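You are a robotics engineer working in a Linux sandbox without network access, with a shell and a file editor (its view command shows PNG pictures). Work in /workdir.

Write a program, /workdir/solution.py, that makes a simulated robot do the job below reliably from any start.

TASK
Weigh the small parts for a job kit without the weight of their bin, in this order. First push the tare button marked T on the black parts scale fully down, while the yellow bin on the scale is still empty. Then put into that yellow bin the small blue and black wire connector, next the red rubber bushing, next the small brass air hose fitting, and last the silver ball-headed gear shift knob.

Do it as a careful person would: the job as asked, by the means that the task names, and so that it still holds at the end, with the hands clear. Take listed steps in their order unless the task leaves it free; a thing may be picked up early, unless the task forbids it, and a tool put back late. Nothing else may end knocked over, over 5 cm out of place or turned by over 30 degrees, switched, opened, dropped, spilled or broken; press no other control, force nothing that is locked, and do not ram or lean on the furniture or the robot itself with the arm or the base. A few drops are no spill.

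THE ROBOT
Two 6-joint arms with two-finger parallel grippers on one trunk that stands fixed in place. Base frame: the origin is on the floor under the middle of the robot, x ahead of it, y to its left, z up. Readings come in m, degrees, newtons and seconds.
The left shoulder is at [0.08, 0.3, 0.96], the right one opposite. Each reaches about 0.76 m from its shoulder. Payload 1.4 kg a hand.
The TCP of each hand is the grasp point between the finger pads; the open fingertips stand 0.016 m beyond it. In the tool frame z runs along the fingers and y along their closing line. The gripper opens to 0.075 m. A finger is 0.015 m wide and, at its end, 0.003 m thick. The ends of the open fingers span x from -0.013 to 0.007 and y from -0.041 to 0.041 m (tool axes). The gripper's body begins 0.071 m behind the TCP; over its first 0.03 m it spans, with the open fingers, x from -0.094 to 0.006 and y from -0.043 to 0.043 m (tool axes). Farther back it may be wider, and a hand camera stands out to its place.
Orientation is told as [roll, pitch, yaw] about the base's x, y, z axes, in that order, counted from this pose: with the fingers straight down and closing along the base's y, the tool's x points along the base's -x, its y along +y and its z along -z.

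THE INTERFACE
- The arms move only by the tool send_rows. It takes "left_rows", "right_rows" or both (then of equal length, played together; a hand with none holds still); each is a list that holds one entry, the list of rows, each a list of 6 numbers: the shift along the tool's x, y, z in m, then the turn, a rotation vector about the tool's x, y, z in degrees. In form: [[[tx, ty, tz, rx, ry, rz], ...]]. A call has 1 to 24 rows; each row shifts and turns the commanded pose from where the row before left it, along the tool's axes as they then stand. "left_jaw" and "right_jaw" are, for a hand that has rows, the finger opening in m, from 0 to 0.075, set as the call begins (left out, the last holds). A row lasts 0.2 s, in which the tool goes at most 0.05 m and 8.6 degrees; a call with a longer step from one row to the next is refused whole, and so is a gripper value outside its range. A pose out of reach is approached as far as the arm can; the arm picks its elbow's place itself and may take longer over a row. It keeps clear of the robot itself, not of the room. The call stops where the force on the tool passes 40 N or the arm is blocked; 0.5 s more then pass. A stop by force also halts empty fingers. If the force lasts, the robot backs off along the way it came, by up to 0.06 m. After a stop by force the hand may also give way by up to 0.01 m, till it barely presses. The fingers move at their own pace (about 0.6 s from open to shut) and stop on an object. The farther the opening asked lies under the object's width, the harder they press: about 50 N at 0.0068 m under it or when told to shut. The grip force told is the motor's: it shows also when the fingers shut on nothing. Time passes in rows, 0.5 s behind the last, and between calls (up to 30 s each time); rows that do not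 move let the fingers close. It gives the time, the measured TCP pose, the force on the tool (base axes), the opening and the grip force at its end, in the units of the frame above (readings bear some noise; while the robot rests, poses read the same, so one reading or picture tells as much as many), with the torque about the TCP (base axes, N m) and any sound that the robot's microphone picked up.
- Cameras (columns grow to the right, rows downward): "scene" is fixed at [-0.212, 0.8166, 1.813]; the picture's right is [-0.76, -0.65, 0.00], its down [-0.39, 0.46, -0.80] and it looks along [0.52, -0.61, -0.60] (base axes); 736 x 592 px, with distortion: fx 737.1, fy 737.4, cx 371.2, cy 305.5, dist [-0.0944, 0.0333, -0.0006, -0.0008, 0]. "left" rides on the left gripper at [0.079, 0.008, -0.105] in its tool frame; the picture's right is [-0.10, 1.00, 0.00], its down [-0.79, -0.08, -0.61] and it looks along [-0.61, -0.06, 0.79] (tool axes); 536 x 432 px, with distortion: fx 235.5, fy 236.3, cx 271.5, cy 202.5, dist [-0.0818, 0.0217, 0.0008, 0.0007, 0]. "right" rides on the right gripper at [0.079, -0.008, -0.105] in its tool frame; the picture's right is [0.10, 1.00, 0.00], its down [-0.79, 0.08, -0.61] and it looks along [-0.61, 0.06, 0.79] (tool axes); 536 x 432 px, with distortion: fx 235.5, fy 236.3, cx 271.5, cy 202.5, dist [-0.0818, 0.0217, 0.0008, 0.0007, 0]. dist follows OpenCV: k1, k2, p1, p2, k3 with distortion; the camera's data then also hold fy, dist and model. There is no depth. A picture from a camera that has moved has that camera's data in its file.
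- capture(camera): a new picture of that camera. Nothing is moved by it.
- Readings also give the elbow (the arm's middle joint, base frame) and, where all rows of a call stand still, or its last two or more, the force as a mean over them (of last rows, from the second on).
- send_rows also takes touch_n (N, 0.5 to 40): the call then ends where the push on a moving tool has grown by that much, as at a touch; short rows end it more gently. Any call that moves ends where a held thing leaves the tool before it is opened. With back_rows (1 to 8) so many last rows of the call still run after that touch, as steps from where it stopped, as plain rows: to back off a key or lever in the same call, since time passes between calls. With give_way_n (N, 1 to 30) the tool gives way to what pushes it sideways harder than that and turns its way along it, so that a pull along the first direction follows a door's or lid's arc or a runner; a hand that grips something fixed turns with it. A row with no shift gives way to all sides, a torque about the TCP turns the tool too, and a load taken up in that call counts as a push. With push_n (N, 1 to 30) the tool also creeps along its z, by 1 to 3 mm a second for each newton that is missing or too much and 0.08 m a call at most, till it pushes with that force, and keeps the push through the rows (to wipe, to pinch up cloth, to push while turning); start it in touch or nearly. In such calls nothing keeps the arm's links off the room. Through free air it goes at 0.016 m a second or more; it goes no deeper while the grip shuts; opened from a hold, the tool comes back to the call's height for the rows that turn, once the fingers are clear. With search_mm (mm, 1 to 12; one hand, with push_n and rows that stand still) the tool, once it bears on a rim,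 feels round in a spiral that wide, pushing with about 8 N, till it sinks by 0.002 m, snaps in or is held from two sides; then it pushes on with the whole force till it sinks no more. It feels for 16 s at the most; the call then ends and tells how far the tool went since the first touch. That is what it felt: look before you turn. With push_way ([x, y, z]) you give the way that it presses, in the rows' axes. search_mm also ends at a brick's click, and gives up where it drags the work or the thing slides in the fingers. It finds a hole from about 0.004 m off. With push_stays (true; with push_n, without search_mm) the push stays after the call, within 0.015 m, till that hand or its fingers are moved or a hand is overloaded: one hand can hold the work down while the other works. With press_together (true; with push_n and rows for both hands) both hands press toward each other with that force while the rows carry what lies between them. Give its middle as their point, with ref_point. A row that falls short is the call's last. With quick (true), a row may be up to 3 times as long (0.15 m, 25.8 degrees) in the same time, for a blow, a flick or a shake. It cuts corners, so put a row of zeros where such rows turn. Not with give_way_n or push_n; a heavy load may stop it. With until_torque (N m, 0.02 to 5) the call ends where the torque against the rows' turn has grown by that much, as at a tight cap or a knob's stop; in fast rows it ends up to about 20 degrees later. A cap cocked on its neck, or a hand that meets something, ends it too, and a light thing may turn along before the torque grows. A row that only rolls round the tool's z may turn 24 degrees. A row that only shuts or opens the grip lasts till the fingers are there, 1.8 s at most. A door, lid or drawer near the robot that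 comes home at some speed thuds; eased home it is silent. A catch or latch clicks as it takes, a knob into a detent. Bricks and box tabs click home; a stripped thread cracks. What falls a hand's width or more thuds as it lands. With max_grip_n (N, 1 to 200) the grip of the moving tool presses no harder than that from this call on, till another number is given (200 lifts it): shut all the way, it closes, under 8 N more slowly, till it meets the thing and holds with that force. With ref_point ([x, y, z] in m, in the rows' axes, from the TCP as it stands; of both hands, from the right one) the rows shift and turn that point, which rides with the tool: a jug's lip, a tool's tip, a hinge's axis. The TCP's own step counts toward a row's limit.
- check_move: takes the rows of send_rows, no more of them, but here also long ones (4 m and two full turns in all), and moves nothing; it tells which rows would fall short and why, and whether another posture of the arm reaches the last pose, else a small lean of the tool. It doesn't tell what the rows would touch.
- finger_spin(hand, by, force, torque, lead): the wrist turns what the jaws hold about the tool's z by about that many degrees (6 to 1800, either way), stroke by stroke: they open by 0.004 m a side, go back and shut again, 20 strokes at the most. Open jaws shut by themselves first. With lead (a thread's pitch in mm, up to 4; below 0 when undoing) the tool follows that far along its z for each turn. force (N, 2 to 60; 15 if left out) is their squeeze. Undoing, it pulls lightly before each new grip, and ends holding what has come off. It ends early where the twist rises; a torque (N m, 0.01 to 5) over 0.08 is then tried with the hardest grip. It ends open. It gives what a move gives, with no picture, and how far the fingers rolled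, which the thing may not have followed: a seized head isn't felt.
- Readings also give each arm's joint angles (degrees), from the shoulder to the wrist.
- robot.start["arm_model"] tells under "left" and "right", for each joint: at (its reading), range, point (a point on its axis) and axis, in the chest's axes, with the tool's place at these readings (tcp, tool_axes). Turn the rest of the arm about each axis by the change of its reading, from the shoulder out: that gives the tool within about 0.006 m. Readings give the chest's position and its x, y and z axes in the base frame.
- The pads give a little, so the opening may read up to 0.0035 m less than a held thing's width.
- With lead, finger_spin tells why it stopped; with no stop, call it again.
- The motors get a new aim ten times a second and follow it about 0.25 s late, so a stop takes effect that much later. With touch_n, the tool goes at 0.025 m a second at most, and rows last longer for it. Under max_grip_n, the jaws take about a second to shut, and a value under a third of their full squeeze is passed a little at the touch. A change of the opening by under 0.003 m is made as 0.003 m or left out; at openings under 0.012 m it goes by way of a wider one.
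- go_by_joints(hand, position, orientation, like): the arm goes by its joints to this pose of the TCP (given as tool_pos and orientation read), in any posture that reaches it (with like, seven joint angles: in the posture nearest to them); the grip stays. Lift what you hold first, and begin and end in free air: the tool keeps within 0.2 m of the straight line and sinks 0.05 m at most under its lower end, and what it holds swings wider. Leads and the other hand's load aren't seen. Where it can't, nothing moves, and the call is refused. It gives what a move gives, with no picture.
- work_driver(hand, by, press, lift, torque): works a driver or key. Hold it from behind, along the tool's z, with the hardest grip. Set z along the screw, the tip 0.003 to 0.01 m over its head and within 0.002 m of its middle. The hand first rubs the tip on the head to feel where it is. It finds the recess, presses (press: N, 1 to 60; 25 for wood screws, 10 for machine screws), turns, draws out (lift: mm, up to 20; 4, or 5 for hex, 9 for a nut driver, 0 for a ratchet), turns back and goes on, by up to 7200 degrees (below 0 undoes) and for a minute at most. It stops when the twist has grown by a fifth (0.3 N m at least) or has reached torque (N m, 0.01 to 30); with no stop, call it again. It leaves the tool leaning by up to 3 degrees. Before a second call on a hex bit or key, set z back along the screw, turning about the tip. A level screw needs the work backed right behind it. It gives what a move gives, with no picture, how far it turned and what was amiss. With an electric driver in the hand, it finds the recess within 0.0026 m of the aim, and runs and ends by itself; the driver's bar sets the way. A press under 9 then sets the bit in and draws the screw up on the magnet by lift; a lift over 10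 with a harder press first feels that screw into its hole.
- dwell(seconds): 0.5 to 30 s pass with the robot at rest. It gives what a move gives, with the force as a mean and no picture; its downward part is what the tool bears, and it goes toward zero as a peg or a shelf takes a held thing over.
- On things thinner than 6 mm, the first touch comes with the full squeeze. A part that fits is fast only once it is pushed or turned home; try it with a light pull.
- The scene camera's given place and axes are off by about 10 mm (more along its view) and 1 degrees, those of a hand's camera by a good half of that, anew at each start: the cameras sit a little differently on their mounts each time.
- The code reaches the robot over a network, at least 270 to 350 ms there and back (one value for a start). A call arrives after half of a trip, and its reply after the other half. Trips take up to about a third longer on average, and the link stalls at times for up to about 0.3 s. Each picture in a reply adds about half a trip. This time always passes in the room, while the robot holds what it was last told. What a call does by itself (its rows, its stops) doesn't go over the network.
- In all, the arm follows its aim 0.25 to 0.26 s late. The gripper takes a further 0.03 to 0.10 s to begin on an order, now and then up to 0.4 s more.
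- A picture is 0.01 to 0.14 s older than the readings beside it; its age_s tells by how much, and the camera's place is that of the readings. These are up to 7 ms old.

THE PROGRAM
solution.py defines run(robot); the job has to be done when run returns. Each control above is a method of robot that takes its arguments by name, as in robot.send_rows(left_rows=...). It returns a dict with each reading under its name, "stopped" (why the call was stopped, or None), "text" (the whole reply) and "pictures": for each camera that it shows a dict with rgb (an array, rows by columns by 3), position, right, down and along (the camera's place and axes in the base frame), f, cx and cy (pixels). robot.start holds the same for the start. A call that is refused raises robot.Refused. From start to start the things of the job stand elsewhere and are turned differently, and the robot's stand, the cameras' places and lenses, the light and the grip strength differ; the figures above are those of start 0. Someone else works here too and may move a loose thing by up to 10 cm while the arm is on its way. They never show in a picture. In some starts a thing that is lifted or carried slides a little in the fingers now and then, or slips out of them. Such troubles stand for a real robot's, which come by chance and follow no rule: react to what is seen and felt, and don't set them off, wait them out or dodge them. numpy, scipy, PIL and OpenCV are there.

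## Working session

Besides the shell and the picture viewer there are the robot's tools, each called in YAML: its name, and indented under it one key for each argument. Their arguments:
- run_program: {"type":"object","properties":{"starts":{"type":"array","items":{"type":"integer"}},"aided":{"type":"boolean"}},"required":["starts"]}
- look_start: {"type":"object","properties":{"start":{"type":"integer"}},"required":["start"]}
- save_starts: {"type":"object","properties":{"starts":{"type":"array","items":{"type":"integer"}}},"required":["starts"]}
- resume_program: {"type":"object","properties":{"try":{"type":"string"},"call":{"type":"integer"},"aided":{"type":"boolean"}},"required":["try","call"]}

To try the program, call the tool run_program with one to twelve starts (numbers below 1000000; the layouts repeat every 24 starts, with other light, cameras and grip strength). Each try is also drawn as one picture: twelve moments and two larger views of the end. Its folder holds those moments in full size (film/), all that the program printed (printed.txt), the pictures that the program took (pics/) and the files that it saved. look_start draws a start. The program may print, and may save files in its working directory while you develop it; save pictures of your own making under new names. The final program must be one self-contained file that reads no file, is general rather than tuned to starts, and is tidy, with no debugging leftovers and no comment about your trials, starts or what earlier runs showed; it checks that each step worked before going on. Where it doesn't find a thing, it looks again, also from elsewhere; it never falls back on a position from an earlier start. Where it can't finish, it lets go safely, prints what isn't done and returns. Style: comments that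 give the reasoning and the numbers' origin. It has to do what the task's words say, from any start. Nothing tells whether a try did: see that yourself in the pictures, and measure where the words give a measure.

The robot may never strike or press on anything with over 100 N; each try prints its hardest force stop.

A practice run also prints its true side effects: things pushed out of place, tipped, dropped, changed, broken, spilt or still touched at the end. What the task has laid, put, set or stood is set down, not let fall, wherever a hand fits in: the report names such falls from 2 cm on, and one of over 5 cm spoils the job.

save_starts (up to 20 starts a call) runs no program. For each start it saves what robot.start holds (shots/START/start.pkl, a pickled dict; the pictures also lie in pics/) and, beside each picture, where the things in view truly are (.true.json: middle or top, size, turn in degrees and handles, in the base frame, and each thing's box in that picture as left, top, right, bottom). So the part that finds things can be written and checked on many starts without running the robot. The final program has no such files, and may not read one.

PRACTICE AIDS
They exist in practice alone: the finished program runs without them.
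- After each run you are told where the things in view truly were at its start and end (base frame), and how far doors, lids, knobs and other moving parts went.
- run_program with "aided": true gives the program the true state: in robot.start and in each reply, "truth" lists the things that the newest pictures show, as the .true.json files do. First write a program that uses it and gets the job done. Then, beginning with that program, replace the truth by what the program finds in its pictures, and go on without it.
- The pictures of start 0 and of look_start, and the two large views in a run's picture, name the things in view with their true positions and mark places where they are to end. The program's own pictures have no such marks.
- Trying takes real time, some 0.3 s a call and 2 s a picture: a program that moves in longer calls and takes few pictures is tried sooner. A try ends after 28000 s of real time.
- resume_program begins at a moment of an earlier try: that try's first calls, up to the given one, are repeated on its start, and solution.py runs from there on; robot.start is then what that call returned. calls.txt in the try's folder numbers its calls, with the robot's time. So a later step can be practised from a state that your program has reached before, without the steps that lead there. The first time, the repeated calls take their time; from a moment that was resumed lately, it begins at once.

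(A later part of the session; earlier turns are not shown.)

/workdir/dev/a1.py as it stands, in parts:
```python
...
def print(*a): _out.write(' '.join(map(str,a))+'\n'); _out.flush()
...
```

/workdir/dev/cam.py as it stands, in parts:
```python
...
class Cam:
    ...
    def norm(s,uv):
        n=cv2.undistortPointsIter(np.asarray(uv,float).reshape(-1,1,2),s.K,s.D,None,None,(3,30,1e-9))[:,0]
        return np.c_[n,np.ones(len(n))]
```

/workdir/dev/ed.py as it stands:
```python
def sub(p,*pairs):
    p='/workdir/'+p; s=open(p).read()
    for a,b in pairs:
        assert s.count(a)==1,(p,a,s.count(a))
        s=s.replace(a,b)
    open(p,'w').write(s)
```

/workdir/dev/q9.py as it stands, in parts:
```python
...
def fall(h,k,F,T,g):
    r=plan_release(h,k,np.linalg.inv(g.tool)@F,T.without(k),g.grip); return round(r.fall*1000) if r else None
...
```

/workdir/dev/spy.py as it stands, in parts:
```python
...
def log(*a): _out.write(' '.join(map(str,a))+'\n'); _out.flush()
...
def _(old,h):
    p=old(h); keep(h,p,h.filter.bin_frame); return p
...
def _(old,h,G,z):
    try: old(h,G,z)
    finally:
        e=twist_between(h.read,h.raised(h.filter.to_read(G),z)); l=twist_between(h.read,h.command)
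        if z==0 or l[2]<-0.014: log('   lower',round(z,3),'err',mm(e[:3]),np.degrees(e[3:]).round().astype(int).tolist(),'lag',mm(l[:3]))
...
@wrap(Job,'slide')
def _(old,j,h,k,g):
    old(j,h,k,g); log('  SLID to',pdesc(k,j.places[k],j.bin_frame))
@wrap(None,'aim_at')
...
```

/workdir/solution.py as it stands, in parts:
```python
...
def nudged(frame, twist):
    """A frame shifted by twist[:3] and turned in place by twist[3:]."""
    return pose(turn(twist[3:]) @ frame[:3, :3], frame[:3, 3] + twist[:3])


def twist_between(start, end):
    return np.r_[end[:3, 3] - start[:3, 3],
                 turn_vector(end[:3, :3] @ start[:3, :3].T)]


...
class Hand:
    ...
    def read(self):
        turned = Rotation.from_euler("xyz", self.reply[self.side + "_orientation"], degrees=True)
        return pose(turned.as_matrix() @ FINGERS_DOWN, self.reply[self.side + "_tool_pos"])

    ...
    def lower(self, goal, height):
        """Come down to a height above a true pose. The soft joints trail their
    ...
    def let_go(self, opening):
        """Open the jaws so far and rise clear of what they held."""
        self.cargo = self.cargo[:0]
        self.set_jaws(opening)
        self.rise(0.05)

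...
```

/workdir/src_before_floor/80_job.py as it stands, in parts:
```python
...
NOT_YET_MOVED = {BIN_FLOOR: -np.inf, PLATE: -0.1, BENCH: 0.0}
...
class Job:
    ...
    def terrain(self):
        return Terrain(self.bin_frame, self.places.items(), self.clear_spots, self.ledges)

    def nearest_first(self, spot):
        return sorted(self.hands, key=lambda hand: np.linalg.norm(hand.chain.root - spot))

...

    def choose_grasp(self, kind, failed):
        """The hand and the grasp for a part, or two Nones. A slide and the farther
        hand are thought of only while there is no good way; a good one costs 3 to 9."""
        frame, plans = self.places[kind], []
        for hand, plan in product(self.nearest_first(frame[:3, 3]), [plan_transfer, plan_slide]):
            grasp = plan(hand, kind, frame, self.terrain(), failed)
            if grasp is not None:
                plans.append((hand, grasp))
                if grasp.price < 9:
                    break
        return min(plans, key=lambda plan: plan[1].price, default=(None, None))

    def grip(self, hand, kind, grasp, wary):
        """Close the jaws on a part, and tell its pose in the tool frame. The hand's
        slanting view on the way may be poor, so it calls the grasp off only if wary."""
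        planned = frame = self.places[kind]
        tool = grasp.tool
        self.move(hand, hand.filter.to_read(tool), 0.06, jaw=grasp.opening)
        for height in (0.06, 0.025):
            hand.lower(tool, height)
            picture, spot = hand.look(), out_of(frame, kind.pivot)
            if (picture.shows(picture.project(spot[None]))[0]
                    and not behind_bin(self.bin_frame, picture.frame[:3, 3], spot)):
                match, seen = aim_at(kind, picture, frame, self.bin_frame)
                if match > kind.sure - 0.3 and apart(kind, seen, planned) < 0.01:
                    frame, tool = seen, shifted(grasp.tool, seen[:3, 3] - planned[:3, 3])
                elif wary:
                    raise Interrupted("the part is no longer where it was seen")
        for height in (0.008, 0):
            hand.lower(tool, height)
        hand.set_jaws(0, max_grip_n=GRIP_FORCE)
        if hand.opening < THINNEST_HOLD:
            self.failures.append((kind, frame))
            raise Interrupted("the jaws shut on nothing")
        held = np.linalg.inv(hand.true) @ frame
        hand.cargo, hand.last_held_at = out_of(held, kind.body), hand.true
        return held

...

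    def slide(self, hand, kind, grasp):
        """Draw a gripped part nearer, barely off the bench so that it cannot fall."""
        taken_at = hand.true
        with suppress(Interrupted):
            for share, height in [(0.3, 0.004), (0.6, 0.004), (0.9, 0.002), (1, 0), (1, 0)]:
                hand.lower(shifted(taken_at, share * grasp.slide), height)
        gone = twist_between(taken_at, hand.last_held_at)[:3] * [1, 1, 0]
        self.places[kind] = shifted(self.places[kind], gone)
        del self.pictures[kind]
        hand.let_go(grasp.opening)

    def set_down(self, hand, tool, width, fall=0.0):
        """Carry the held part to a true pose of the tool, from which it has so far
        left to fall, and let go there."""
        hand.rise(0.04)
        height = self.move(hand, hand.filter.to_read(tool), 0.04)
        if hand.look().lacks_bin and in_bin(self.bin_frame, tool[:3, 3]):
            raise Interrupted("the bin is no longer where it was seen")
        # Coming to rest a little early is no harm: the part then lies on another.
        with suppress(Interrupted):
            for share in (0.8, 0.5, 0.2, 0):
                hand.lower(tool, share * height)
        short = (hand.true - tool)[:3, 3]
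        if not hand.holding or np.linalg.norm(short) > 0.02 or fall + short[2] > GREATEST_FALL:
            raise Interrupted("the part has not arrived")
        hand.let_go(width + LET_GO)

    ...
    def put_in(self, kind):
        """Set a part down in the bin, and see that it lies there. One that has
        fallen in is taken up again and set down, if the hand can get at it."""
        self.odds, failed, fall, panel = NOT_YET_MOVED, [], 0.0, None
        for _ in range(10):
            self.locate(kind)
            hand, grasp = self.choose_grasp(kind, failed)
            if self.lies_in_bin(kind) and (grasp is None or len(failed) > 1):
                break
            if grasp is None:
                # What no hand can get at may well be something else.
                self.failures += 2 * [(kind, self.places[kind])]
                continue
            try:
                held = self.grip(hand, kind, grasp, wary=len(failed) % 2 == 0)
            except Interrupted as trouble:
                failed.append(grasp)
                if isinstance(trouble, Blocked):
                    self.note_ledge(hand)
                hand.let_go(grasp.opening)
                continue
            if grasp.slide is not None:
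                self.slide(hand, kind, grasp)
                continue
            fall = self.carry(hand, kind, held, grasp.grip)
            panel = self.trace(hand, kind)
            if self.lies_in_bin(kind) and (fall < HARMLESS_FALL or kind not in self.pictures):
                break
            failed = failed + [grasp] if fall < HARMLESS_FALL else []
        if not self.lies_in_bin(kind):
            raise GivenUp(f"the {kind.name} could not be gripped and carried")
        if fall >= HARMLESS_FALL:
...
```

```bash
cd /workdir/dev; python - <<'E'
from ed import sub
s=open('../src/80_job.py').read()
old=s[s.index('    def choose_grasp('):s.index('    def grip(')]
new='''    def choose_grasp(self, kind, failed, slide_price):
        """The hand and the grasp for a part, or two Nones. A slide and the farther
        hand are thought of only while there is no good way; a good one costs 3 to 7."""
        frame, plans = self.places[kind], []
        for hand, (plan, extra) in product(self.nearest_first(frame[:3, 3]),
                                           [(plan_transfer, 0), (plan_slide, slide_price)]):
            grasp = plan(hand, kind, frame, self.terrain(), failed)
            if grasp is not None:
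                plans.append((grasp.price + extra, hand, grasp))
                if grasp.price < 7.5:
                    break
        return min(plans, key=lambda plan: plan[0])[1:] if plans else (None, None)

'''
old2=s[s.index('    def slide('):s.index('    def set_down(')]
new2='''    def slide(self, hand, kind, held, grasp):
        """Move a gripped part barely off the bench, so that it cannot fall."""
        taken_at = hand.true
        with suppress(Interrupted):
            for share, height in [(0.3, 0.004), (0.6, 0.004), (0.9, 0.002), (1, 0), (1, 0)]:
                hand.lower(nudged(taken_at, share * grasp.slide), height)
        level_part = twist_between(taken_at, hand.last_held_at) * [1, 1, 0, 0, 0, 1]
        self.places[kind] = nudged(taken_at, level_part) @ held
        del self.pictures[kind]
        hand.let_go(grasp.opening)

'''
sub('src/80_job.py',(old,new),(old2,new2),
('''        self.odds, failed, fall, panel = NOT_YET_MOVED, [], 0.0, None
''','''        self.odds, failed, fall, panel = NOT_YET_MOVED, [], 0.0, None
        slide_price = 2  # for the extra handling; doubled each time, so that it ends
'''),
('self.choose_grasp(kind, failed)','self.choose_grasp(kind, failed, slide_price)'),
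('''                self.slide(hand, kind, grasp)
''','''                self.slide(hand, kind, held, grasp)
                slide_price *= 2
'''))
sub('dev/spy.py',('''def _(old,j,h,k,g):
    old(j,h,k,g); log('  SLID to',''','''def _(old,j,h,k,held,g):
    old(j,h,k,held,g); log('  SLID %d %d to'%(np.linalg.norm(g.slide[:3])*1000,np.degrees(g.slide[5])),'''))
E
cd ..; cat src/[0-9]*.py dev/spy.py > solution.py; python -c "import solution"; awk 'length>100' src/*.py
python -c "
import random
random.seed(31)
for lay in (8,2,7,18,12,1,9,17):
    print(random.randrange(1000,41000)*24+lay,end=',')"
```

```text
43304,762578,200791,641874,245556,92041,242145,200873,
```

run_program:
  starts: [636163,80813,361515,303616,43304,762578,200791,641874,245556,92041,242145,200873]
  aided: true

```text
start 636163: the program ran to its end; ended at 341 s after 132 calls; force stops 0; side effects: none; picture: runs/031_start636163/film.png
truly, at the start (base frame, m): parts scale tare button middle [0.494, -0.015, 0.949], slid to -0.0 (shut 0.0, open 0.002); wire connector middle [0.491, -0.131, 0.947], turned 84.0 degrees; parts bin middle [0.598, 0.04, 0.986], turned 180.0 degrees; sway bar bushing middle [0.632, -0.194, 0.943], turned 164.0 degrees; air fitting middle [0.578, 0.257, 0.949], turned -33.0 degrees; shift knob middle [0.528, 0.19, 0.947], turned 36.0 degrees; onboard air compressor middle [0.67, -0.312, 0.984], turned -170.0 degrees; wheel cleaner bottle middle [0.577, 0.513, 1.042], turned -120.0 degrees; parts scale middle [0.58, 0.04, 0.939], turned -90.0 degrees; vacuum floor nozzle middle [0.694, 0.218, 0.673], turned -90.0 degrees
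truly, at the end (base frame, m): parts scale tare button middle [0.494, -0.015, 0.949], slid to -0.0 (shut 0.0, open 0.002); wire connector middle [0.601, 0.0, 0.968], turned 84.0 degrees; parts bin middle [0.598, 0.04, 0.985], turned 180.0 degrees; sway bar bushing middle [0.619, 0.056, 0.964], turned -173.0 degrees; air fitting middle [0.596, 0.066, 0.958], turned -40.0 degrees; shift knob middle [0.595, 0.097, 0.965], turned 24.0 degrees; onboard air compressor middle [0.67, -0.312, 0.984], turned -170.0 degrees; parts scale middle [0.58, 0.04, 0.939], turned -90.0 degrees; bench grinder switch middle [0.759, 0.315, 0.961], turned to -0.0 degrees (shut 0.0, open 50.0); sunglasses middle [0.745, -0.159, 0.95], turned 180.0 degrees; race number card middle [0.653, 0.008, 0.93], its own corners [[0.539, -0.044, 0.931], [0.735, -0.086, 0.93], [0.766, 0.06, 0.93], [0.571, 0.103, 0.93]], 100% lying open; compressor bracket middle [0.689, -0.594, 0.974], turned -165.0 degrees; bench grinder stone middle [0.845, 0.18, 1.045], turned to 0.0 degrees (shut 0.0, open 360.0)
truly, parts that move: parts scale tare button slides from 0 (shut) to 2 (open) mm: -0 at the start, -0 to 2 on the way, -0 at the end; bench grinder switch turns from 0 (shut) to 50 (open) degrees: -0 at the start, -0 to -0 on the way, -0 at the end; bench grinder stone turns from 0 (shut) to 360 (open) degrees: 0 at the start, 0 to 0 on the way, 0 at the end; bench grinder wire wheel turns from 0 (shut) to 360 (open) degrees: 0 at the start, 0 to 0 on the way, 0 at the end; shop vacuum switch turns from 0 (shut) to 50 (open) degrees: -0 at the start, -0 to -0 on the way, -0 at the end

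start 80813: the program ran to its end; ended at 327 s after 138 calls; force stops 0; side effects: none; picture: runs/031_start80813/film.png
truly, at the start (base frame, m): parts scale tare button middle [0.544, -0.115, 0.949], slid to -0.0 (shut 0.0, open 0.002); wire connector middle [0.541, -0.208, 0.947], turned -35.0 degrees; parts bin middle [0.648, -0.06, 0.986], turned 180.0 degrees; sway bar bushing middle [0.646, -0.275, 0.943], turned 42.0 degrees; air fitting middle [0.587, 0.184, 0.949], turned -125.0 degrees; shift knob middle [0.701, 0.081, 0.947], turned 43.0 degrees; wheel cleaner bottle middle [0.627, 0.413, 1.042], turned -120.0 degrees; onboard air compressor middle [0.72, -0.412, 0.984], turned -170.0 degrees; parts scale middle [0.63, -0.06, 0.939], turned -90.0 degrees; race number card middle [0.703, -0.092, 0.93], its own corners [[0.589, -0.144, 0.931], [0.785, -0.186, 0.93], [0.816, -0.04, 0.93], [0.621, 0.002, 0.93]], 100% lying open; shop vacuum switch middle [0.632, -0.075, 0.677], turned to -0.0 degrees (shut 0.0, open 50.0); sunglasses middle [0.795, -0.26, 0.95], turned -180.0 degrees; bench grinder switch middle [0.809, 0.215, 0.961], turned to -0.0 degrees (shut 0.0, open 50.0); vacuum floor nozzle middle [0.744, 0.118, 0.673], turned -90.0 degrees
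truly, at the end (base frame, m): parts scale tare button middle [0.544, -0.115, 0.949], slid to -0.0 (shut 0.0, open 0.002); wire connector middle [0.652, -0.092, 0.968], turned -39.0 degrees; parts bin middle [0.648, -0.06, 0.985], turned 180.0 degrees; sway bar bushing middle [0.663, -0.049, 0.964], turned 57.0 degrees; air fitting middle [0.677, -0.004, 0.97], turned 167.0 degrees; shift knob middle [0.649, -0.01, 0.982], turned 117.0 degrees; wheel cleaner bottle middle [0.627, 0.413, 1.042], turned -120.0 degrees; onboard air compressor middle [0.72, -0.412, 0.984], turned -170.0 degrees; parts scale middle [0.63, -0.06, 0.939], turned -90.0 degrees; race number card middle [0.703, -0.092, 0.93], its own corners [[0.589, -0.144, 0.931], [0.785, -0.186, 0.93], [0.816, -0.04, 0.93], [0.621, 0.002, 0.93]], 100% lying open; sunglasses middle [0.795, -0.26, 0.95], turned -180.0 degrees; bench grinder switch middle [0.809, 0.215, 0.961], turned to -0.0 degrees (shut 0.0, open 50.0)
truly, parts that move: parts scale tare button slides from 0 (shut) to 2 (open) mm: -0 at the start, -0 to 2 on the way, -0 at the end; shop vacuum switch turns from 0 (shut) to 50 (open) degrees: -0 at the start, -0 to -0 on the way, -0 at the end; bench grinder switch turns from 0 (shut) to 50 (open) degrees: -0 at the start, -0 to -0 on the way, -0 at the end; bench vise jaw slides from 0 (shut) to 90 (open) mm: 30 at the start, 30 to 30 on the way, 30 at the end; bench vise screw handle turns from -1800 (shut) to 3600 (open) degrees: -0 at the start, -0 to -0 on the way, -0 at the end; bench grinder stone turns from 0 (shut) to 360 (open) degrees: 0 at the start, 0 to 0 on the way, 0 at the end; bench grinder wire wheel turns from 0 (shut) to 360 (open) degrees: 0 at the start, 0 to 0 on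 the way, 0 at the end

start 361515: the program ran to its end; ended at 358 s after 137 calls; force stops 0; side effects: none; picture: runs/031_start361515/film.png
truly, at the start (base frame, m): parts scale tare button middle [0.544, -0.165, 0.949], slid to -0.0 (shut 0.0, open 0.002); wire connector middle [0.586, -0.305, 0.947], turned 121.0 degrees; parts bin middle [0.648, -0.11, 0.986], turned 180.0 degrees; sway bar bushing middle [0.685, -0.326, 0.943], turned 128.0 degrees; air fitting middle [0.616, 0.201, 0.949], turned 133.0 degrees; shift knob middle [0.71, 0.053, 0.947], turned 7.0 degrees; wheel cleaner bottle middle [0.627, 0.363, 1.042], turned -120.0 degrees; parts scale middle [0.63, -0.11, 0.939], turned -90.0 degrees; bench vise screw handle middle [0.461, 0.62, 0.94], turned to -0.0 degrees (shut -1800.0, open 3600.0); race number card middle [0.703, -0.142, 0.93], its own corners [[0.589, -0.194, 0.931], [0.785, -0.236, 0.93], [0.816, -0.09, 0.93], [0.621, -0.047, 0.93]], 100% lying open; onboard air compressor middle [0.72, -0.462, 0.984], turned -170.0 degrees; shop vacuum switch middle [0.632, -0.125, 0.677], turned to -0.0 degrees (shut 0.0, open 50.0); sunglasses middle [0.795, -0.31, 0.95], turned -180.0 degrees; bench grinder switch middle [0.809, 0.165, 0.961], turned to -0.0 degrees (shut 0.0, open 50.0)
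truly, at the end (base frame, m): parts scale tare button middle [0.544, -0.165, 0.949], slid to -0.0 (shut 0.0, open 0.002); wire connector middle [0.659, -0.158, 0.968], turned 85.0 degrees; parts bin middle [0.649, -0.11, 0.985], turned 180.0 degrees; sway bar bushing middle [0.667, -0.079, 0.964], turned 155.0 degrees; air fitting middle [0.653, -0.043, 0.97], turned 67.0 degrees; shift knob middle [0.633, -0.076, 0.968], turned 106.0 degrees; wheel cleaner bottle middle [0.627, 0.363, 1.042], turned -120.0 degrees; parts scale middle [0.63, -0.11, 0.939], turned -90.0 degrees; onboard air compressor middle [0.72, -0.462, 0.984], turned -170.0 degrees; race number card middle [0.703, -0.142, 0.93], its own corners [[0.589, -0.194, 0.931], [0.785, -0.236, 0.93], [0.816, -0.09, 0.93], [0.621, -0.047, 0.93]], 100% lying open; sunglasses middle [0.795, -0.31, 0.95], turned -180.0 degrees; bench grinder switch middle [0.809, 0.165, 0.961], turned to -0.0 degrees (shut 0.0, open 50.0)
truly, parts that move: parts scale tare button slides from 0 (shut) to 2 (open) mm: -0 at the start, -0 to 2 on the way, -0 at the end; bench vise screw handle turns from -1800 (shut) to 3600 (open) degrees: -0 at the start, -0 to -0 on the way, -0 at the end; shop vacuum switch turns from 0 (shut) to 50 (open) degrees: -0 at the start, -0 to -0 on the way, -0 at the end; bench grinder switch turns from 0 (shut) to 50 (open) degrees: -0 at the start, -0 to -0 on the way, -0 at the end; bench vise jaw slides from 0 (shut) to 90 (open) mm: 30 at the start, 30 to 30 on the way, 30 at the end; bench grinder stone turns from 0 (shut) to 360 (open) degrees: 0 at the start, 0 to 0 on the way, 0 at the end; bench grinder wire wheel turns from 0 (shut) to 360 (open) degrees: 0 at the start, 0 to 0 on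 the way, 0 at the end

start 303616: the program ran to its end; ended at 350 s after 139 calls; force stops 0; side effects: shift knob was let fall 2 cm into its place; picture: runs/031_start303616/film.png
truly, at the start (base frame, m): parts scale tare button middle [0.544, -0.115, 0.949], slid to -0.0 (shut 0.0, open 0.002); wire connector middle [0.548, -0.188, 0.947], turned 79.0 degrees; parts bin middle [0.648, -0.06, 0.986], turned 180.0 degrees; sway bar bushing middle [0.581, -0.26, 0.943], turned -4.0 degrees; air fitting middle [0.621, 0.214, 0.949], turned -32.0 degrees; shift knob middle [0.697, 0.096, 0.947], turned -79.0 degrees; wheel cleaner bottle middle [0.627, 0.413, 1.042], turned -120.0 degrees; onboard air compressor middle [0.72, -0.412, 0.984], turned -170.0 degrees; parts scale middle [0.63, -0.06, 0.939], turned -90.0 degrees; race number card middle [0.703, -0.092, 0.93], its own corners [[0.589, -0.144, 0.931], [0.785, -0.186, 0.93], [0.816, -0.04, 0.93], [0.621, 0.003, 0.93]], 100% lying open; shop vacuum switch middle [0.632, -0.075, 0.677], turned to -0.0 degrees (shut 0.0, open 50.0); sunglasses middle [0.795, -0.26, 0.95], turned -180.0 degrees; bench grinder switch middle [0.809, 0.215, 0.961], turned to -0.0 degrees (shut 0.0, open 50.0); vacuum floor nozzle middle [0.744, 0.118, 0.673], turned -90.0 degrees
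truly, at the end (base frame, m): parts scale tare button middle [0.544, -0.115, 0.949], slid to -0.0 (shut 0.0, open 0.002); wire connector middle [0.643, -0.101, 0.968], turned 63.0 degrees; parts bin middle [0.647, -0.061, 0.985], turned -179.0 degrees; sway bar bushing middle [0.671, -0.054, 0.964], turned 8.0 degrees; air fitting middle [0.687, -0.019, 0.97], turned -99.0 degrees; shift knob middle [0.639, 0.005, 0.968], turned 162.0 degrees; wheel cleaner bottle middle [0.627, 0.413, 1.042], turned -120.0 degrees; onboard air compressor middle [0.72, -0.412, 0.984], turned -170.0 degrees; parts scale middle [0.63, -0.06, 0.939], turned -90.0 degrees; race number card middle [0.703, -0.092, 0.93], its own corners [[0.589, -0.144, 0.931], [0.785, -0.186, 0.93], [0.816, -0.04, 0.93], [0.621, 0.003, 0.93]], 100% lying open; sunglasses middle [0.795, -0.26, 0.95], turned -180.0 degrees; bench grinder switch middle [0.809, 0.215, 0.961], turned to -0.0 degrees (shut 0.0, open 50.0)
truly, parts that move: parts scale tare button slides from 0 (shut) to 2 (open) mm: -0 at the start, -0 to 2 on the way, -0 at the end; shop vacuum switch turns from 0 (shut) to 50 (open) degrees: -0 at the start, -0 to -0 on the way, -0 at the end; bench grinder switch turns from 0 (shut) to 50 (open) degrees: -0 at the start, -0 to -0 on the way, -0 at the end; bench vise jaw slides from 0 (shut) to 90 (open) mm: 30 at the start, 30 to 30 on the way, 30 at the end; bench vise screw handle turns from -1800 (shut) to 3600 (open) degrees: -0 at the start, -0 to -0 on the way, -0 at the end; bench grinder stone turns from 0 (shut) to 360 (open) degrees: 0 at the start, 0 to 0 on the way, 0 at the end; bench grinder wire wheel turns from 0 (shut) to 360 (open) degrees: 0 at the start, 0 to 0 on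 the way, 0 at the end

start 43304: the program ran to its end; ended at 319 s after 120 calls; force stops 0; side effects: none; picture: runs/031_start43304/film.png
truly, at the start (base frame, m): parts scale tare button middle [0.544, -0.015, 0.949], slid to -0.0 (shut 0.0, open 0.002); wire connector middle [0.555, -0.191, 0.947], turned 172.0 degrees; parts bin middle [0.648, 0.04, 0.986], turned 180.0 degrees; sway bar bushing middle [0.657, -0.19, 0.943], turned -54.0 degrees; air fitting middle [0.652, 0.342, 0.949], turned 43.0 degrees; shift knob middle [0.638, 0.183, 0.947], turned 46.0 degrees; onboard air compressor middle [0.72, -0.312, 0.984], turned -170.0 degrees; wheel cleaner bottle middle [0.627, 0.513, 1.042], turned -120.0 degrees; parts scale middle [0.63, 0.04, 0.939], turned -90.0 degrees; vacuum floor nozzle middle [0.744, 0.218, 0.673], turned -90.0 degrees; bench grinder switch middle [0.809, 0.315, 0.961], turned to -0.0 degrees (shut 0.0, open 50.0); shop vacuum switch middle [0.632, 0.025, 0.677], turned to -0.0 degrees (shut 0.0, open 50.0); race number card middle [0.703, 0.008, 0.93], its own corners [[0.589, -0.044, 0.931], [0.785, -0.086, 0.93], [0.816, 0.06, 0.93], [0.621, 0.103, 0.93]], 100% lying open; sunglasses middle [0.795, -0.16, 0.95], turned -180.0 degrees
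truly, at the end (base frame, m): parts scale tare button middle [0.544, -0.015, 0.949], slid to -0.0 (shut 0.0, open 0.002); wire connector middle [0.659, -0.024, 0.968], turned -162.0 degrees; parts bin middle [0.648, 0.04, 0.985], turned 180.0 degrees; sway bar bushing middle [0.659, 0.039, 0.964], turned -43.0 degrees; air fitting middle [0.675, 0.076, 0.97], turned 33.0 degrees; shift knob middle [0.641, 0.083, 0.981], turned 111.0 degrees; onboard air compressor middle [0.72, -0.312, 0.984], turned -170.0 degrees; wheel cleaner bottle middle [0.627, 0.513, 1.042], turned -120.0 degrees; parts scale middle [0.63, 0.04, 0.939], turned -90.0 degrees; bench grinder switch middle [0.809, 0.315, 0.961], turned to -0.0 degrees (shut 0.0, open 50.0); sunglasses middle [0.795, -0.16, 0.95], turned -180.0 degrees; race number card middle [0.703, 0.008, 0.93], its own corners [[0.589, -0.044, 0.931], [0.785, -0.086, 0.93], [0.816, 0.06, 0.93], [0.621, 0.103, 0.93]], 100% lying open
truly, parts that move: parts scale tare button slides from 0 (shut) to 2 (open) mm: -0 at the start, -0 to 2 on the way, -0 at the end; bench grinder switch turns from 0 (shut) to 50 (open) degrees: -0 at the start, -0 to -0 on the way, -0 at the end; shop vacuum switch turns from 0 (shut) to 50 (open) degrees: -0 at the start, -0 to -0 on the way, -0 at the end; bench grinder stone turns from 0 (shut) to 360 (open) degrees: 0 at the start, 0 to 0 on the way, 0 at the end; bench grinder wire wheel turns from 0 (shut) to 360 (open) degrees: 0 at the start, 0 to 0 on the way, 0 at the end; bench vise jaw slides from 0 (shut) to 90 (open) mm: 30 at the start, 30 to 30 on the way, 30 at the end

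start 762578: the program ran to its end; ended at 318 s after 123 calls; force stops 0; side effects: none; picture: runs/031_start762578/film.png
truly, at the start (base frame, m): parts scale tare button middle [0.544, -0.015, 0.949], slid to -0.0 (shut 0.0, open 0.002); wire connector middle [0.599, -0.203, 0.947], turned 169.0 degrees; parts bin middle [0.648, 0.04, 0.986], turned 180.0 degrees; sway bar bushing middle [0.562, -0.117, 0.943], turned -106.0 degrees; air fitting middle [0.63, 0.209, 0.949], turned 134.0 degrees; shift knob middle [0.558, 0.198, 0.947], turned 69.0 degrees; onboard air compressor middle [0.72, -0.312, 0.984], turned -170.0 degrees; wheel cleaner bottle middle [0.627, 0.513, 1.042], turned -120.0 degrees; parts scale middle [0.63, 0.04, 0.939], turned -90.0 degrees; vacuum floor nozzle middle [0.744, 0.218, 0.673], turned -90.0 degrees; shop vacuum switch middle [0.632, 0.025, 0.677], turned to -0.0 degrees (shut 0.0, open 50.0); bench grinder switch middle [0.809, 0.315, 0.961], turned to -0.0 degrees (shut 0.0, open 50.0); race number card middle [0.703, 0.008, 0.93], its own corners [[0.589, -0.044, 0.931], [0.785, -0.086, 0.93], [0.816, 0.06, 0.93], [0.621, 0.103, 0.93]], 100% lying open; sunglasses middle [0.795, -0.16, 0.95], turned -180.0 degrees
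truly, at the end (base frame, m): parts scale tare button middle [0.544, -0.015, 0.949], slid to -0.0 (shut 0.0, open 0.002); wire connector middle [0.653, 0.013, 0.968], turned 173.0 degrees; parts bin middle [0.648, 0.04, 0.985], turned 180.0 degrees; sway bar bushing middle [0.666, 0.04, 0.971], turned -74.0 degrees; air fitting middle [0.67, 0.075, 0.97], turned 120.0 degrees; shift knob middle [0.633, 0.081, 0.968], turned 131.0 degrees; onboard air compressor middle [0.72, -0.312, 0.984], turned -170.0 degrees; wheel cleaner bottle middle [0.627, 0.513, 1.042], turned -120.0 degrees; parts scale middle [0.63, 0.04, 0.939], turned -90.0 degrees; bench grinder switch middle [0.809, 0.315, 0.961], turned to -0.0 degrees (shut 0.0, open 50.0); sunglasses middle [0.795, -0.16, 0.95], turned -180.0 degrees; race number card middle [0.703, 0.008, 0.93], its own corners [[0.589, -0.044, 0.931], [0.785, -0.086, 0.93], [0.816, 0.06, 0.93], [0.621, 0.103, 0.93]], 100% lying open
truly, parts that move: parts scale tare button slides from 0 (shut) to 2 (open) mm: -0 at the start, -0 to 2 on the way, -0 at the end; shop vacuum switch turns from 0 (shut) to 50 (open) degrees: -0 at the start, -0 to -0 on the way, -0 at the end; bench grinder switch turns from 0 (shut) to 50 (open) degrees: -0 at the start, -0 to -0 on the way, -0 at the end; bench grinder stone turns from 0 (shut) to 360 (open) degrees: 0 at the start, 0 to 0 on the way, 0 at the end; bench grinder wire wheel turns from 0 (shut) to 360 (open) degrees: 0 at the start, 0 to 0 on the way, 0 at the end

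start 200791: the program ran to its end; ended at 303 s after 120 calls; force stops 0; side effects: none; picture: runs/031_start200791/film.png
truly, at the start (base frame, m): parts scale tare button middle [0.494, -0.115, 0.949], slid to -0.0 (shut 0.0, open 0.002); wire connector middle [0.531, -0.265, 0.947], turned 78.0 degrees; parts bin middle [0.598, -0.06, 0.986], turned 180.0 degrees; sway bar bushing middle [0.591, -0.216, 0.943], turned 101.0 degrees; air fitting middle [0.634, 0.228, 0.949], turned 17.0 degrees; shift knob middle [0.627, 0.091, 0.947], turned 26.0 degrees; wheel cleaner bottle middle [0.577, 0.413, 1.042], turned -120.0 degrees; parts scale middle [0.58, -0.06, 0.939], turned -90.0 degrees; onboard air compressor middle [0.67, -0.412, 0.984], turned -170.0 degrees; bench vise screw handle middle [0.411, 0.67, 0.94], turned to -0.0 degrees (shut -1800.0, open 3600.0); race number card middle [0.653, -0.092, 0.93], its own corners [[0.539, -0.144, 0.931], [0.735, -0.186, 0.93], [0.766, -0.04, 0.93], [0.571, 0.003, 0.93]], 100% lying open; shop vacuum switch middle [0.582, -0.075, 0.677], turned to -0.0 degrees (shut 0.0, open 50.0); bench vise jaw middle [0.5, 0.67, 1.014], slid to 0.03 (shut 0.0, open 0.09); sunglasses middle [0.745, -0.26, 0.95], turned -180.0 degrees
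truly, at the end (base frame, m): parts scale tare button middle [0.494, -0.115, 0.949], slid to -0.0 (shut 0.0, open 0.002); wire connector middle [0.594, -0.102, 0.968], turned 82.0 degrees; parts bin middle [0.598, -0.06, 0.985], turned -180.0 degrees; sway bar bushing middle [0.616, -0.05, 0.964], turned 122.0 degrees; air fitting middle [0.626, -0.019, 0.97], turned -63.0 degrees; shift knob middle [0.599, -0.02, 0.968], turned 44.0 degrees; wheel cleaner bottle middle [0.577, 0.413, 1.042], turned -120.0 degrees; onboard air compressor middle [0.67, -0.412, 0.984], turned -170.0 degrees; parts scale middle [0.58, -0.06, 0.939], turned -90.0 degrees; race number card middle [0.653, -0.092, 0.93], its own corners [[0.539, -0.144, 0.931], [0.735, -0.186, 0.93], [0.766, -0.04, 0.93], [0.571, 0.003, 0.93]], 100% lying open; sunglasses middle [0.745, -0.26, 0.95], turned -180.0 degrees; bench grinder switch middle [0.759, 0.215, 0.961], turned to -0.0 degrees (shut 0.0, open 50.0); bench vise jaw middle [0.5, 0.67, 1.014], slid to 0.03 (shut 0.0, open 0.09); bench vise screw handle middle [0.411, 0.67, 0.94], turned to -0.0 degrees (shut -1800.0, open 3600.0); bench grinder wire wheel middle [0.845, 0.35, 1.045], turned to 0.0 degrees (shut 0.0, open 360.0)
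truly, parts that move: parts scale tare button slides from 0 (shut) to 2 (open) mm: -0 at the start, -0 to 2 on the way, -0 at the end; bench vise screw handle turns from -1800 (shut) to 3600 (open) degrees: -0 at the start, -0 to -0 on the way, -0 at the end; shop vacuum switch turns from 0 (shut) to 50 (open) degrees: -0 at the start, -0 to -0 on the way, -0 at the end; bench vise jaw slides from 0 (shut) to 90 (open) mm: 30 at the start, 30 to 30 on the way, 30 at the end; bench grinder switch turns from 0 (shut) to 50 (open) degrees: -0 at the start, -0 to -0 on the way, -0 at the end; bench grinder wire wheel turns from 0 (shut) to 360 (open) degrees: 0 at the start, 0 to 0 on the way, 0 at the end; bench grinder stone turns from 0 (shut) to 360 (open) degrees: 0 at the start, 0 to 0 on the way, 0 at the end

start 641874: the program ran to its end; ended at 301 s after 119 calls; force stops 0; side effects: none; picture: runs/031_start641874/film.png
truly, at the start (base frame, m): parts scale tare button middle [0.444, -0.065, 0.949], slid to -0.0 (shut 0.0, open 0.002); wire connector middle [0.497, -0.236, 0.947], turned 82.0 degrees; parts bin middle [0.548, -0.01, 0.986], turned 180.0 degrees; sway bar bushing middle [0.578, -0.184, 0.943], turned 180.0 degrees; air fitting middle [0.587, 0.283, 0.949], turned -45.0 degrees; shift knob middle [0.585, 0.131, 0.947], turned 102.0 degrees; wheel cleaner bottle middle [0.527, 0.463, 1.042], turned -120.0 degrees; onboard air compressor middle [0.62, -0.362, 0.984], turned -170.0 degrees; parts scale middle [0.53, -0.01, 0.939], turned -90.0 degrees; race number card middle [0.603, -0.042, 0.93], its own corners [[0.489, -0.094, 0.931], [0.685, -0.136, 0.93], [0.716, 0.01, 0.93], [0.521, 0.053, 0.93]], 100%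 lying open; sunglasses middle [0.695, -0.21, 0.95], turned -180.0 degrees; bench grinder switch middle [0.709, 0.265, 0.961], turned to -0.0 degrees (shut 0.0, open 50.0); shop vacuum switch middle [0.532, -0.025, 0.677], turned to -0.0 degrees (shut 0.0, open 50.0); vacuum floor nozzle middle [0.644, 0.168, 0.673], turned -90.0 degrees
truly, at the end (base frame, m): parts scale tare button middle [0.444, -0.065, 0.949], slid to -0.0 (shut 0.0, open 0.002); wire connector middle [0.548, -0.064, 0.968], turned 102.0 degrees; parts bin middle [0.548, -0.01, 0.985], turned -180.0 degrees; sway bar bushing middle [0.565, -0.008, 0.964], turned -175.0 degrees; air fitting middle [0.544, 0.004, 0.959], turned -53.0 degrees; shift knob middle [0.548, 0.039, 0.971], turned 160.0 degrees; wheel cleaner bottle middle [0.527, 0.463, 1.042], turned -120.0 degrees; onboard air compressor middle [0.62, -0.362, 0.984], turned -170.0 degrees; bench grinder switch middle [0.709, 0.265, 0.961], turned to -0.0 degrees (shut 0.0, open 50.0); sunglasses middle [0.695, -0.21, 0.95], turned -180.0 degrees; parts scale middle [0.53, -0.01, 0.939], turned -90.0 degrees; race number card middle [0.603, -0.042, 0.93], its own corners [[0.489, -0.094, 0.931], [0.685, -0.136, 0.93], [0.716, 0.01, 0.93], [0.521, 0.053, 0.93]], 100% lying open; bench grinder wire wheel middle [0.795, 0.4, 1.045], turned to 0.0 degrees (shut 0.0, open 360.0); bench grinder stone middle [0.795, 0.13, 1.045], turned to 0.0 degrees (shut 0.0, open 360.0); compressor bracket middle [0.639, -0.644, 0.974], turned -165.0 degrees; race number card middle [0.826, -0.302, 0.93], its own corners [[0.814, -0.415, 0.93], [0.929, -0.251, 0.93], [0.838, -0.188, 0.93], [0.724, -0.353, 0.93]], 100% lying open
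truly, parts that move: parts scale tare button slides from 0 (shut) to 2 (open) mm: -0 at the start, -0 to 2 on the way, -0 at the end; bench grinder switch turns from 0 (shut) to 50 (open) degrees: -0 at the start, -0 to -0 on the way, -0 at the end; shop vacuum switch turns from 0 (shut) to 50 (open) degrees: -0 at the start, -0 to -0 on the way, -0 at the end; bench grinder wire wheel turns from 0 (shut) to 360 (open) degrees: 0 at the start, 0 to 0 on the way, 0 at the end; bench grinder stone turns from 0 (shut) to 360 (open) degrees: 0 at the start, 0 to 0 on the way, 0 at the end; bench vise jaw slides from 0 (shut) to 90 (open) mm: 30 at the start, 30 to 30 on the way, 30 at the end

start 245556: the program ran to its end; ended at 359 s after 143 calls; force stops 0; side effects: none; picture: runs/031_start245556/film.png
truly, at the start (base frame, m): parts scale tare button middle [0.494, -0.115, 0.949], slid to -0.0 (shut 0.0, open 0.002); wire connector middle [0.497, -0.275, 0.947], turned -147.0 degrees; parts bin middle [0.598, -0.06, 0.986], turned 180.0 degrees; sway bar bushing middle [0.615, -0.271, 0.943], turned 118.0 degrees; air fitting middle [0.616, 0.131, 0.949], turned 89.0 degrees; shift knob middle [0.632, 0.069, 0.947], turned -166.0 degrees; wheel cleaner bottle middle [0.577, 0.413, 1.042], turned -120.0 degrees; parts scale middle [0.58, -0.06, 0.939], turned -90.0 degrees; onboard air compressor middle [0.67, -0.412, 0.984], turned -170.0 degrees; race number card middle [0.653, -0.092, 0.93], its own corners [[0.539, -0.144, 0.931], [0.735, -0.186, 0.93], [0.766, -0.04, 0.93], [0.571, 0.003, 0.93]], 100% lying open; shop vacuum switch middle [0.582, -0.075, 0.677], turned to -0.0 degrees (shut 0.0, open 50.0); bench vise jaw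 middle [0.5, 0.67, 1.014], slid to 0.03 (shut 0.0, open 0.09); sunglasses middle [0.745, -0.26, 0.95], turned -180.0 degrees
truly, at the end (base frame, m): parts scale tare button middle [0.494, -0.115, 0.949], slid to -0.0 (shut 0.0, open 0.002); wire connector middle [0.614, -0.094, 0.968], turned -120.0 degrees; parts bin middle [0.598, -0.06, 0.985], turned -180.0 degrees; sway bar bushing middle [0.611, -0.062, 0.972], turned 132.0 degrees; air fitting middle [0.613, -0.026, 0.97], turned 89.0 degrees; shift knob middle [0.595, 0.007, 0.968], turned 163.0 degrees; wheel cleaner bottle middle [0.577, 0.413, 1.042], turned -120.0 degrees; onboard air compressor middle [0.67, -0.412, 0.984], turned -170.0 degrees; parts scale middle [0.58, -0.06, 0.939], turned -90.0 degrees; race number card middle [0.653, -0.092, 0.93], its own corners [[0.539, -0.144, 0.931], [0.735, -0.186, 0.93], [0.766, -0.04, 0.93], [0.571, 0.003, 0.93]], 100% lying open; sunglasses middle [0.745, -0.26, 0.95], turned -180.0 degrees; bench grinder switch middle [0.759, 0.215, 0.961], turned to -0.0 degrees (shut 0.0, open 50.0); bench vise jaw middle [0.5, 0.67, 1.014], slid to 0.03 (shut 0.0, open 0.09); bench grinder wire wheel middle [0.845, 0.35, 1.045], turned to 0.0 degrees (shut 0.0, open 360.0)
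truly, parts that move: parts scale tare button slides from 0 (shut) to 2 (open) mm: -0 at the start, -0 to 2 on the way, -0 at the end; shop vacuum switch turns from 0 (shut) to 50 (open) degrees: -0 at the start, -0 to -0 on the way, -0 at the end; bench vise jaw slides from 0 (shut) to 90 (open) mm: 30 at the start, 30 to 30 on the way, 30 at the end; bench grinder switch turns from 0 (shut) to 50 (open) degrees: -0 at the start, -0 to -0 on the way, -0 at the end; bench grinder wire wheel turns from 0 (shut) to 360 (open) degrees: 0 at the start, 0 to 0 on the way, 0 at the end; bench grinder stone turns from 0 (shut) to 360 (open) degrees: 0 at the start, 0 to 0 on the way, 0 at the end; bench vise screw handle turns from -1800 (shut) to 3600 (open) degrees: -0 at the start, -0 to -0 on the way, -0 at the end

start 92041: the program ran to its end; ended at 318 s after 120 calls; force stops 0; side effects: none; picture: runs/031_start92041/film.png
truly, at the start (base frame, m): parts scale tare button middle [0.544, -0.065, 0.949], slid to -0.0 (shut 0.0, open 0.002); wire connector middle [0.561, -0.149, 0.947], turned -93.0 degrees; parts bin middle [0.648, -0.01, 0.986], turned 180.0 degrees; sway bar bushing middle [0.598, -0.217, 0.943], turned 153.0 degrees; air fitting middle [0.68, 0.138, 0.949], turned -171.0 degrees; shift knob middle [0.545, 0.164, 0.947], turned 78.0 degrees; wheel cleaner bottle middle [0.627, 0.463, 1.042], turned -120.0 degrees; onboard air compressor middle [0.72, -0.362, 0.984], turned -170.0 degrees; parts scale middle [0.63, -0.01, 0.939], turned -90.0 degrees; race number card middle [0.703, -0.042, 0.93], its own corners [[0.589, -0.094, 0.931], [0.785, -0.136, 0.93], [0.816, 0.01, 0.93], [0.621, 0.053, 0.93]], 100%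 lying open; sunglasses middle [0.795, -0.21, 0.95], turned -180.0 degrees; shop vacuum switch middle [0.632, -0.025, 0.677], turned to -0.0 degrees (shut 0.0, open 50.0); vacuum floor nozzle middle [0.744, 0.168, 0.673], turned -90.0 degrees; bench vise screw handle middle [0.461, 0.72, 0.94], turned to -0.0 degrees (shut -1800.0, open 3600.0)
truly, at the end (base frame, m): parts scale tare button middle [0.544, -0.065, 0.949], slid to -0.0 (shut 0.0, open 0.002); wire connector middle [0.664, -0.051, 0.968], turned -84.0 degrees; parts bin middle [0.649, -0.009, 0.985], turned -180.0 degrees; sway bar bushing middle [0.663, -0.016, 0.973], turned 160.0 degrees; air fitting middle [0.678, 0.033, 0.97], turned 146.0 degrees; shift knob middle [0.637, 0.04, 0.968], turned 111.0 degrees; wheel cleaner bottle middle [0.627, 0.463, 1.042], turned -120.0 degrees; onboard air compressor middle [0.72, -0.362, 0.984], turned -170.0 degrees; parts scale middle [0.63, -0.01, 0.939], turned -90.0 degrees; bench grinder switch middle [0.809, 0.265, 0.961], turned to -0.0 degrees (shut 0.0, open 50.0); sunglasses middle [0.795, -0.21, 0.95], turned -180.0 degrees; race number card middle [0.703, -0.042, 0.93], its own corners [[0.589, -0.094, 0.931], [0.785, -0.136, 0.93], [0.816, 0.01, 0.93], [0.621, 0.053, 0.93]], 100% lying open
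truly, parts that move: parts scale tare button slides from 0 (shut) to 2 (open) mm: -0 at the start, -0 to 2 on the way, -0 at the end; shop vacuum switch turns from 0 (shut) to 50 (open) degrees: -0 at the start, -0 to -0 on the way, -0 at the end; bench vise screw handle turns from -1800 (shut) to 3600 (open) degrees: -0 at the start, -0 to -0 on the way, -0 at the end; bench grinder switch turns from 0 (shut) to 50 (open) degrees: -0 at the start, -0 to -0 on the way, -0 at the end; bench grinder stone turns from 0 (shut) to 360 (open) degrees: 0 at the start, 0 to 0 on the way, 0 at the end; bench grinder wire wheel turns from 0 (shut) to 360 (open) degrees: 0 at the start, 0 to 0 on the way, 0 at the end

start 242145: the program ran to its end; ended at 316 s after 124 calls; force stops 0; side effects: none; picture: runs/031_start242145/film.png
truly, at the start (base frame, m): parts scale tare button middle [0.544, -0.065, 0.949], slid to -0.0 (shut 0.0, open 0.002); wire connector middle [0.569, -0.198, 0.947], turned -167.0 degrees; parts bin middle [0.648, -0.01, 0.986], turned 180.0 degrees; sway bar bushing middle [0.651, -0.169, 0.943], turned 167.0 degrees; air fitting middle [0.616, 0.297, 0.949], turned -88.0 degrees; shift knob middle [0.618, 0.15, 0.947], turned 71.0 degrees; wheel cleaner bottle middle [0.627, 0.463, 1.042], turned -120.0 degrees; onboard air compressor middle [0.72, -0.362, 0.984], turned -170.0 degrees; parts scale middle [0.63, -0.01, 0.939], turned -90.0 degrees; race number card middle [0.703, -0.042, 0.93], its own corners [[0.589, -0.094, 0.931], [0.785, -0.136, 0.93], [0.816, 0.01, 0.93], [0.621, 0.053, 0.93]], 100% lying open; sunglasses middle [0.795, -0.21, 0.95], turned -180.0 degrees; shop vacuum switch middle [0.632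, -0.025, 0.677], turned to -0.0 degrees (shut 0.0, open 50.0); vacuum floor nozzle middle [0.744, 0.168, 0.673], turned -90.0 degrees; bench vise screw handle middle [0.461, 0.72, 0.94], turned to -0.0 degrees (shut -1800.0, open 3600.0)
truly, at the end (base frame, m): parts scale tare button middle [0.544, -0.065, 0.949], slid to -0.0 (shut 0.0, open 0.002); wire connector middle [0.663, -0.038, 0.968], turned -146.0 degrees; parts bin middle [0.648, -0.01, 0.985], turned 180.0 degrees; sway bar bushing middle [0.668, -0.008, 0.971], turned 174.0 degrees; air fitting middle [0.675, 0.041, 0.97], turned -160.0 degrees; shift knob middle [0.637, 0.037, 0.968], turned 146.0 degrees; wheel cleaner bottle middle [0.627, 0.463, 1.042], turned -120.0 degrees; onboard air compressor middle [0.72, -0.362, 0.984], turned -170.0 degrees; parts scale middle [0.63, -0.01, 0.939], turned -90.0 degrees; bench grinder switch middle [0.809, 0.265, 0.961], turned to -0.0 degrees (shut 0.0, open 50.0); sunglasses middle [0.795, -0.21, 0.95], turned -180.0 degrees; race number card middle [0.703, -0.042, 0.93], its own corners [[0.589, -0.094, 0.931], [0.785, -0.136, 0.93], [0.816, 0.01, 0.93], [0.621, 0.053, 0.93]], 100% lying open
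truly, parts that move: parts scale tare button slides from 0 (shut) to 2 (open) mm: -0 at the start, -0 to 2 on the way, -0 at the end; shop vacuum switch turns from 0 (shut) to 50 (open) degrees: -0 at the start, -0 to -0 on the way, -0 at the end; bench vise screw handle turns from -1800 (shut) to 3600 (open) degrees: -0 at the start, -0 to -0 on the way, -0 at the end; bench grinder switch turns from 0 (shut) to 50 (open) degrees: -0 at the start, -0 to -0 on the way, -0 at the end; bench grinder stone turns from 0 (shut) to 360 (open) degrees: 0 at the start, 0 to 0 on the way, 0 at the end; bench grinder wire wheel turns from 0 (shut) to 360 (open) degrees: 0 at the start, 0 to 0 on the way, 0 at the end; bench vise jaw slides from 0 (shut) to 90 (open) mm: 30 at the start, 30 to 30 on the way, 30 at the end

start 200873: the program ran to its end; ended at 400 s after 153 calls; force stops 0; side effects: none; picture: runs/031_start200873/film.png
truly, at the start (base frame, m): parts scale tare button middle [0.494, -0.015, 0.949], slid to -0.0 (shut 0.0, open 0.002); wire connector middle [0.533, -0.128, 0.947], turned -104.0 degrees; parts bin middle [0.598, 0.04, 0.986], turned 180.0 degrees; sway bar bushing middle [0.623, -0.164, 0.943], turned -127.0 degrees; air fitting middle [0.483, 0.298, 0.949], turned -112.0 degrees; shift knob middle [0.661, 0.182, 0.947], turned 114.0 degrees; onboard air compressor middle [0.67, -0.312, 0.984], turned -170.0 degrees; wheel cleaner bottle middle [0.577, 0.513, 1.042], turned -120.0 degrees; parts scale middle [0.58, 0.04, 0.939], turned -90.0 degrees; vacuum floor nozzle middle [0.694, 0.218, 0.673], turned -90.0 degrees
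truly, at the end (base frame, m): parts scale tare button middle [0.494, -0.015, 0.949], slid to -0.0 (shut 0.0, open 0.002); wire connector middle [0.611, -0.008, 0.968], turned -44.0 degrees; parts bin middle [0.598, 0.04, 0.985], turned 180.0 degrees; sway bar bushing middle [0.615, 0.048, 0.964], turned -107.0 degrees; air fitting middle [0.612, 0.087, 0.97], turned -68.0 degrees; shift knob middle [0.585, 0.016, 0.976], turned 124.0 degrees; onboard air compressor middle [0.67, -0.312, 0.984], turned -170.0 degrees; wheel cleaner bottle middle [0.577, 0.513, 1.042], turned -120.0 degrees; parts scale middle [0.58, 0.04, 0.939], turned -90.0 degrees; bench grinder switch middle [0.759, 0.315, 0.961], turned to -0.0 degrees (shut 0.0, open 50.0); sunglasses middle [0.745, -0.16, 0.95], turned -180.0 degrees; race number card middle [0.653, 0.008, 0.93], its own corners [[0.539, -0.044, 0.931], [0.735, -0.086, 0.93], [0.766, 0.06, 0.93], [0.571, 0.102, 0.93]], 100% lying open; compressor bracket middle [0.689, -0.594, 0.974], turned -165.0 degrees; bench grinder stone middle [0.845, 0.18, 1.045], turned to 0.0 degrees (shut 0.0, open 360.0)
truly, parts that move: parts scale tare button slides from 0 (shut) to 2 (open) mm: -0 at the start, -0 to 2 on the way, -0 at the end; bench grinder switch turns from 0 (shut) to 50 (open) degrees: -0 at the start, -0 to -0 on the way, -0 at the end; bench grinder stone turns from 0 (shut) to 360 (open) degrees: 0 at the start, 0 to 0 on the way, 0 at the end; shop vacuum switch turns from 0 (shut) to 50 (open) degrees: -0 at the start, -0 to -0 on the way, -0 at the end; bench grinder wire wheel turns from 0 (shut) to 360 (open) degrees: 0 at the start, 0 to 0 on the way, 0 at the end
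```

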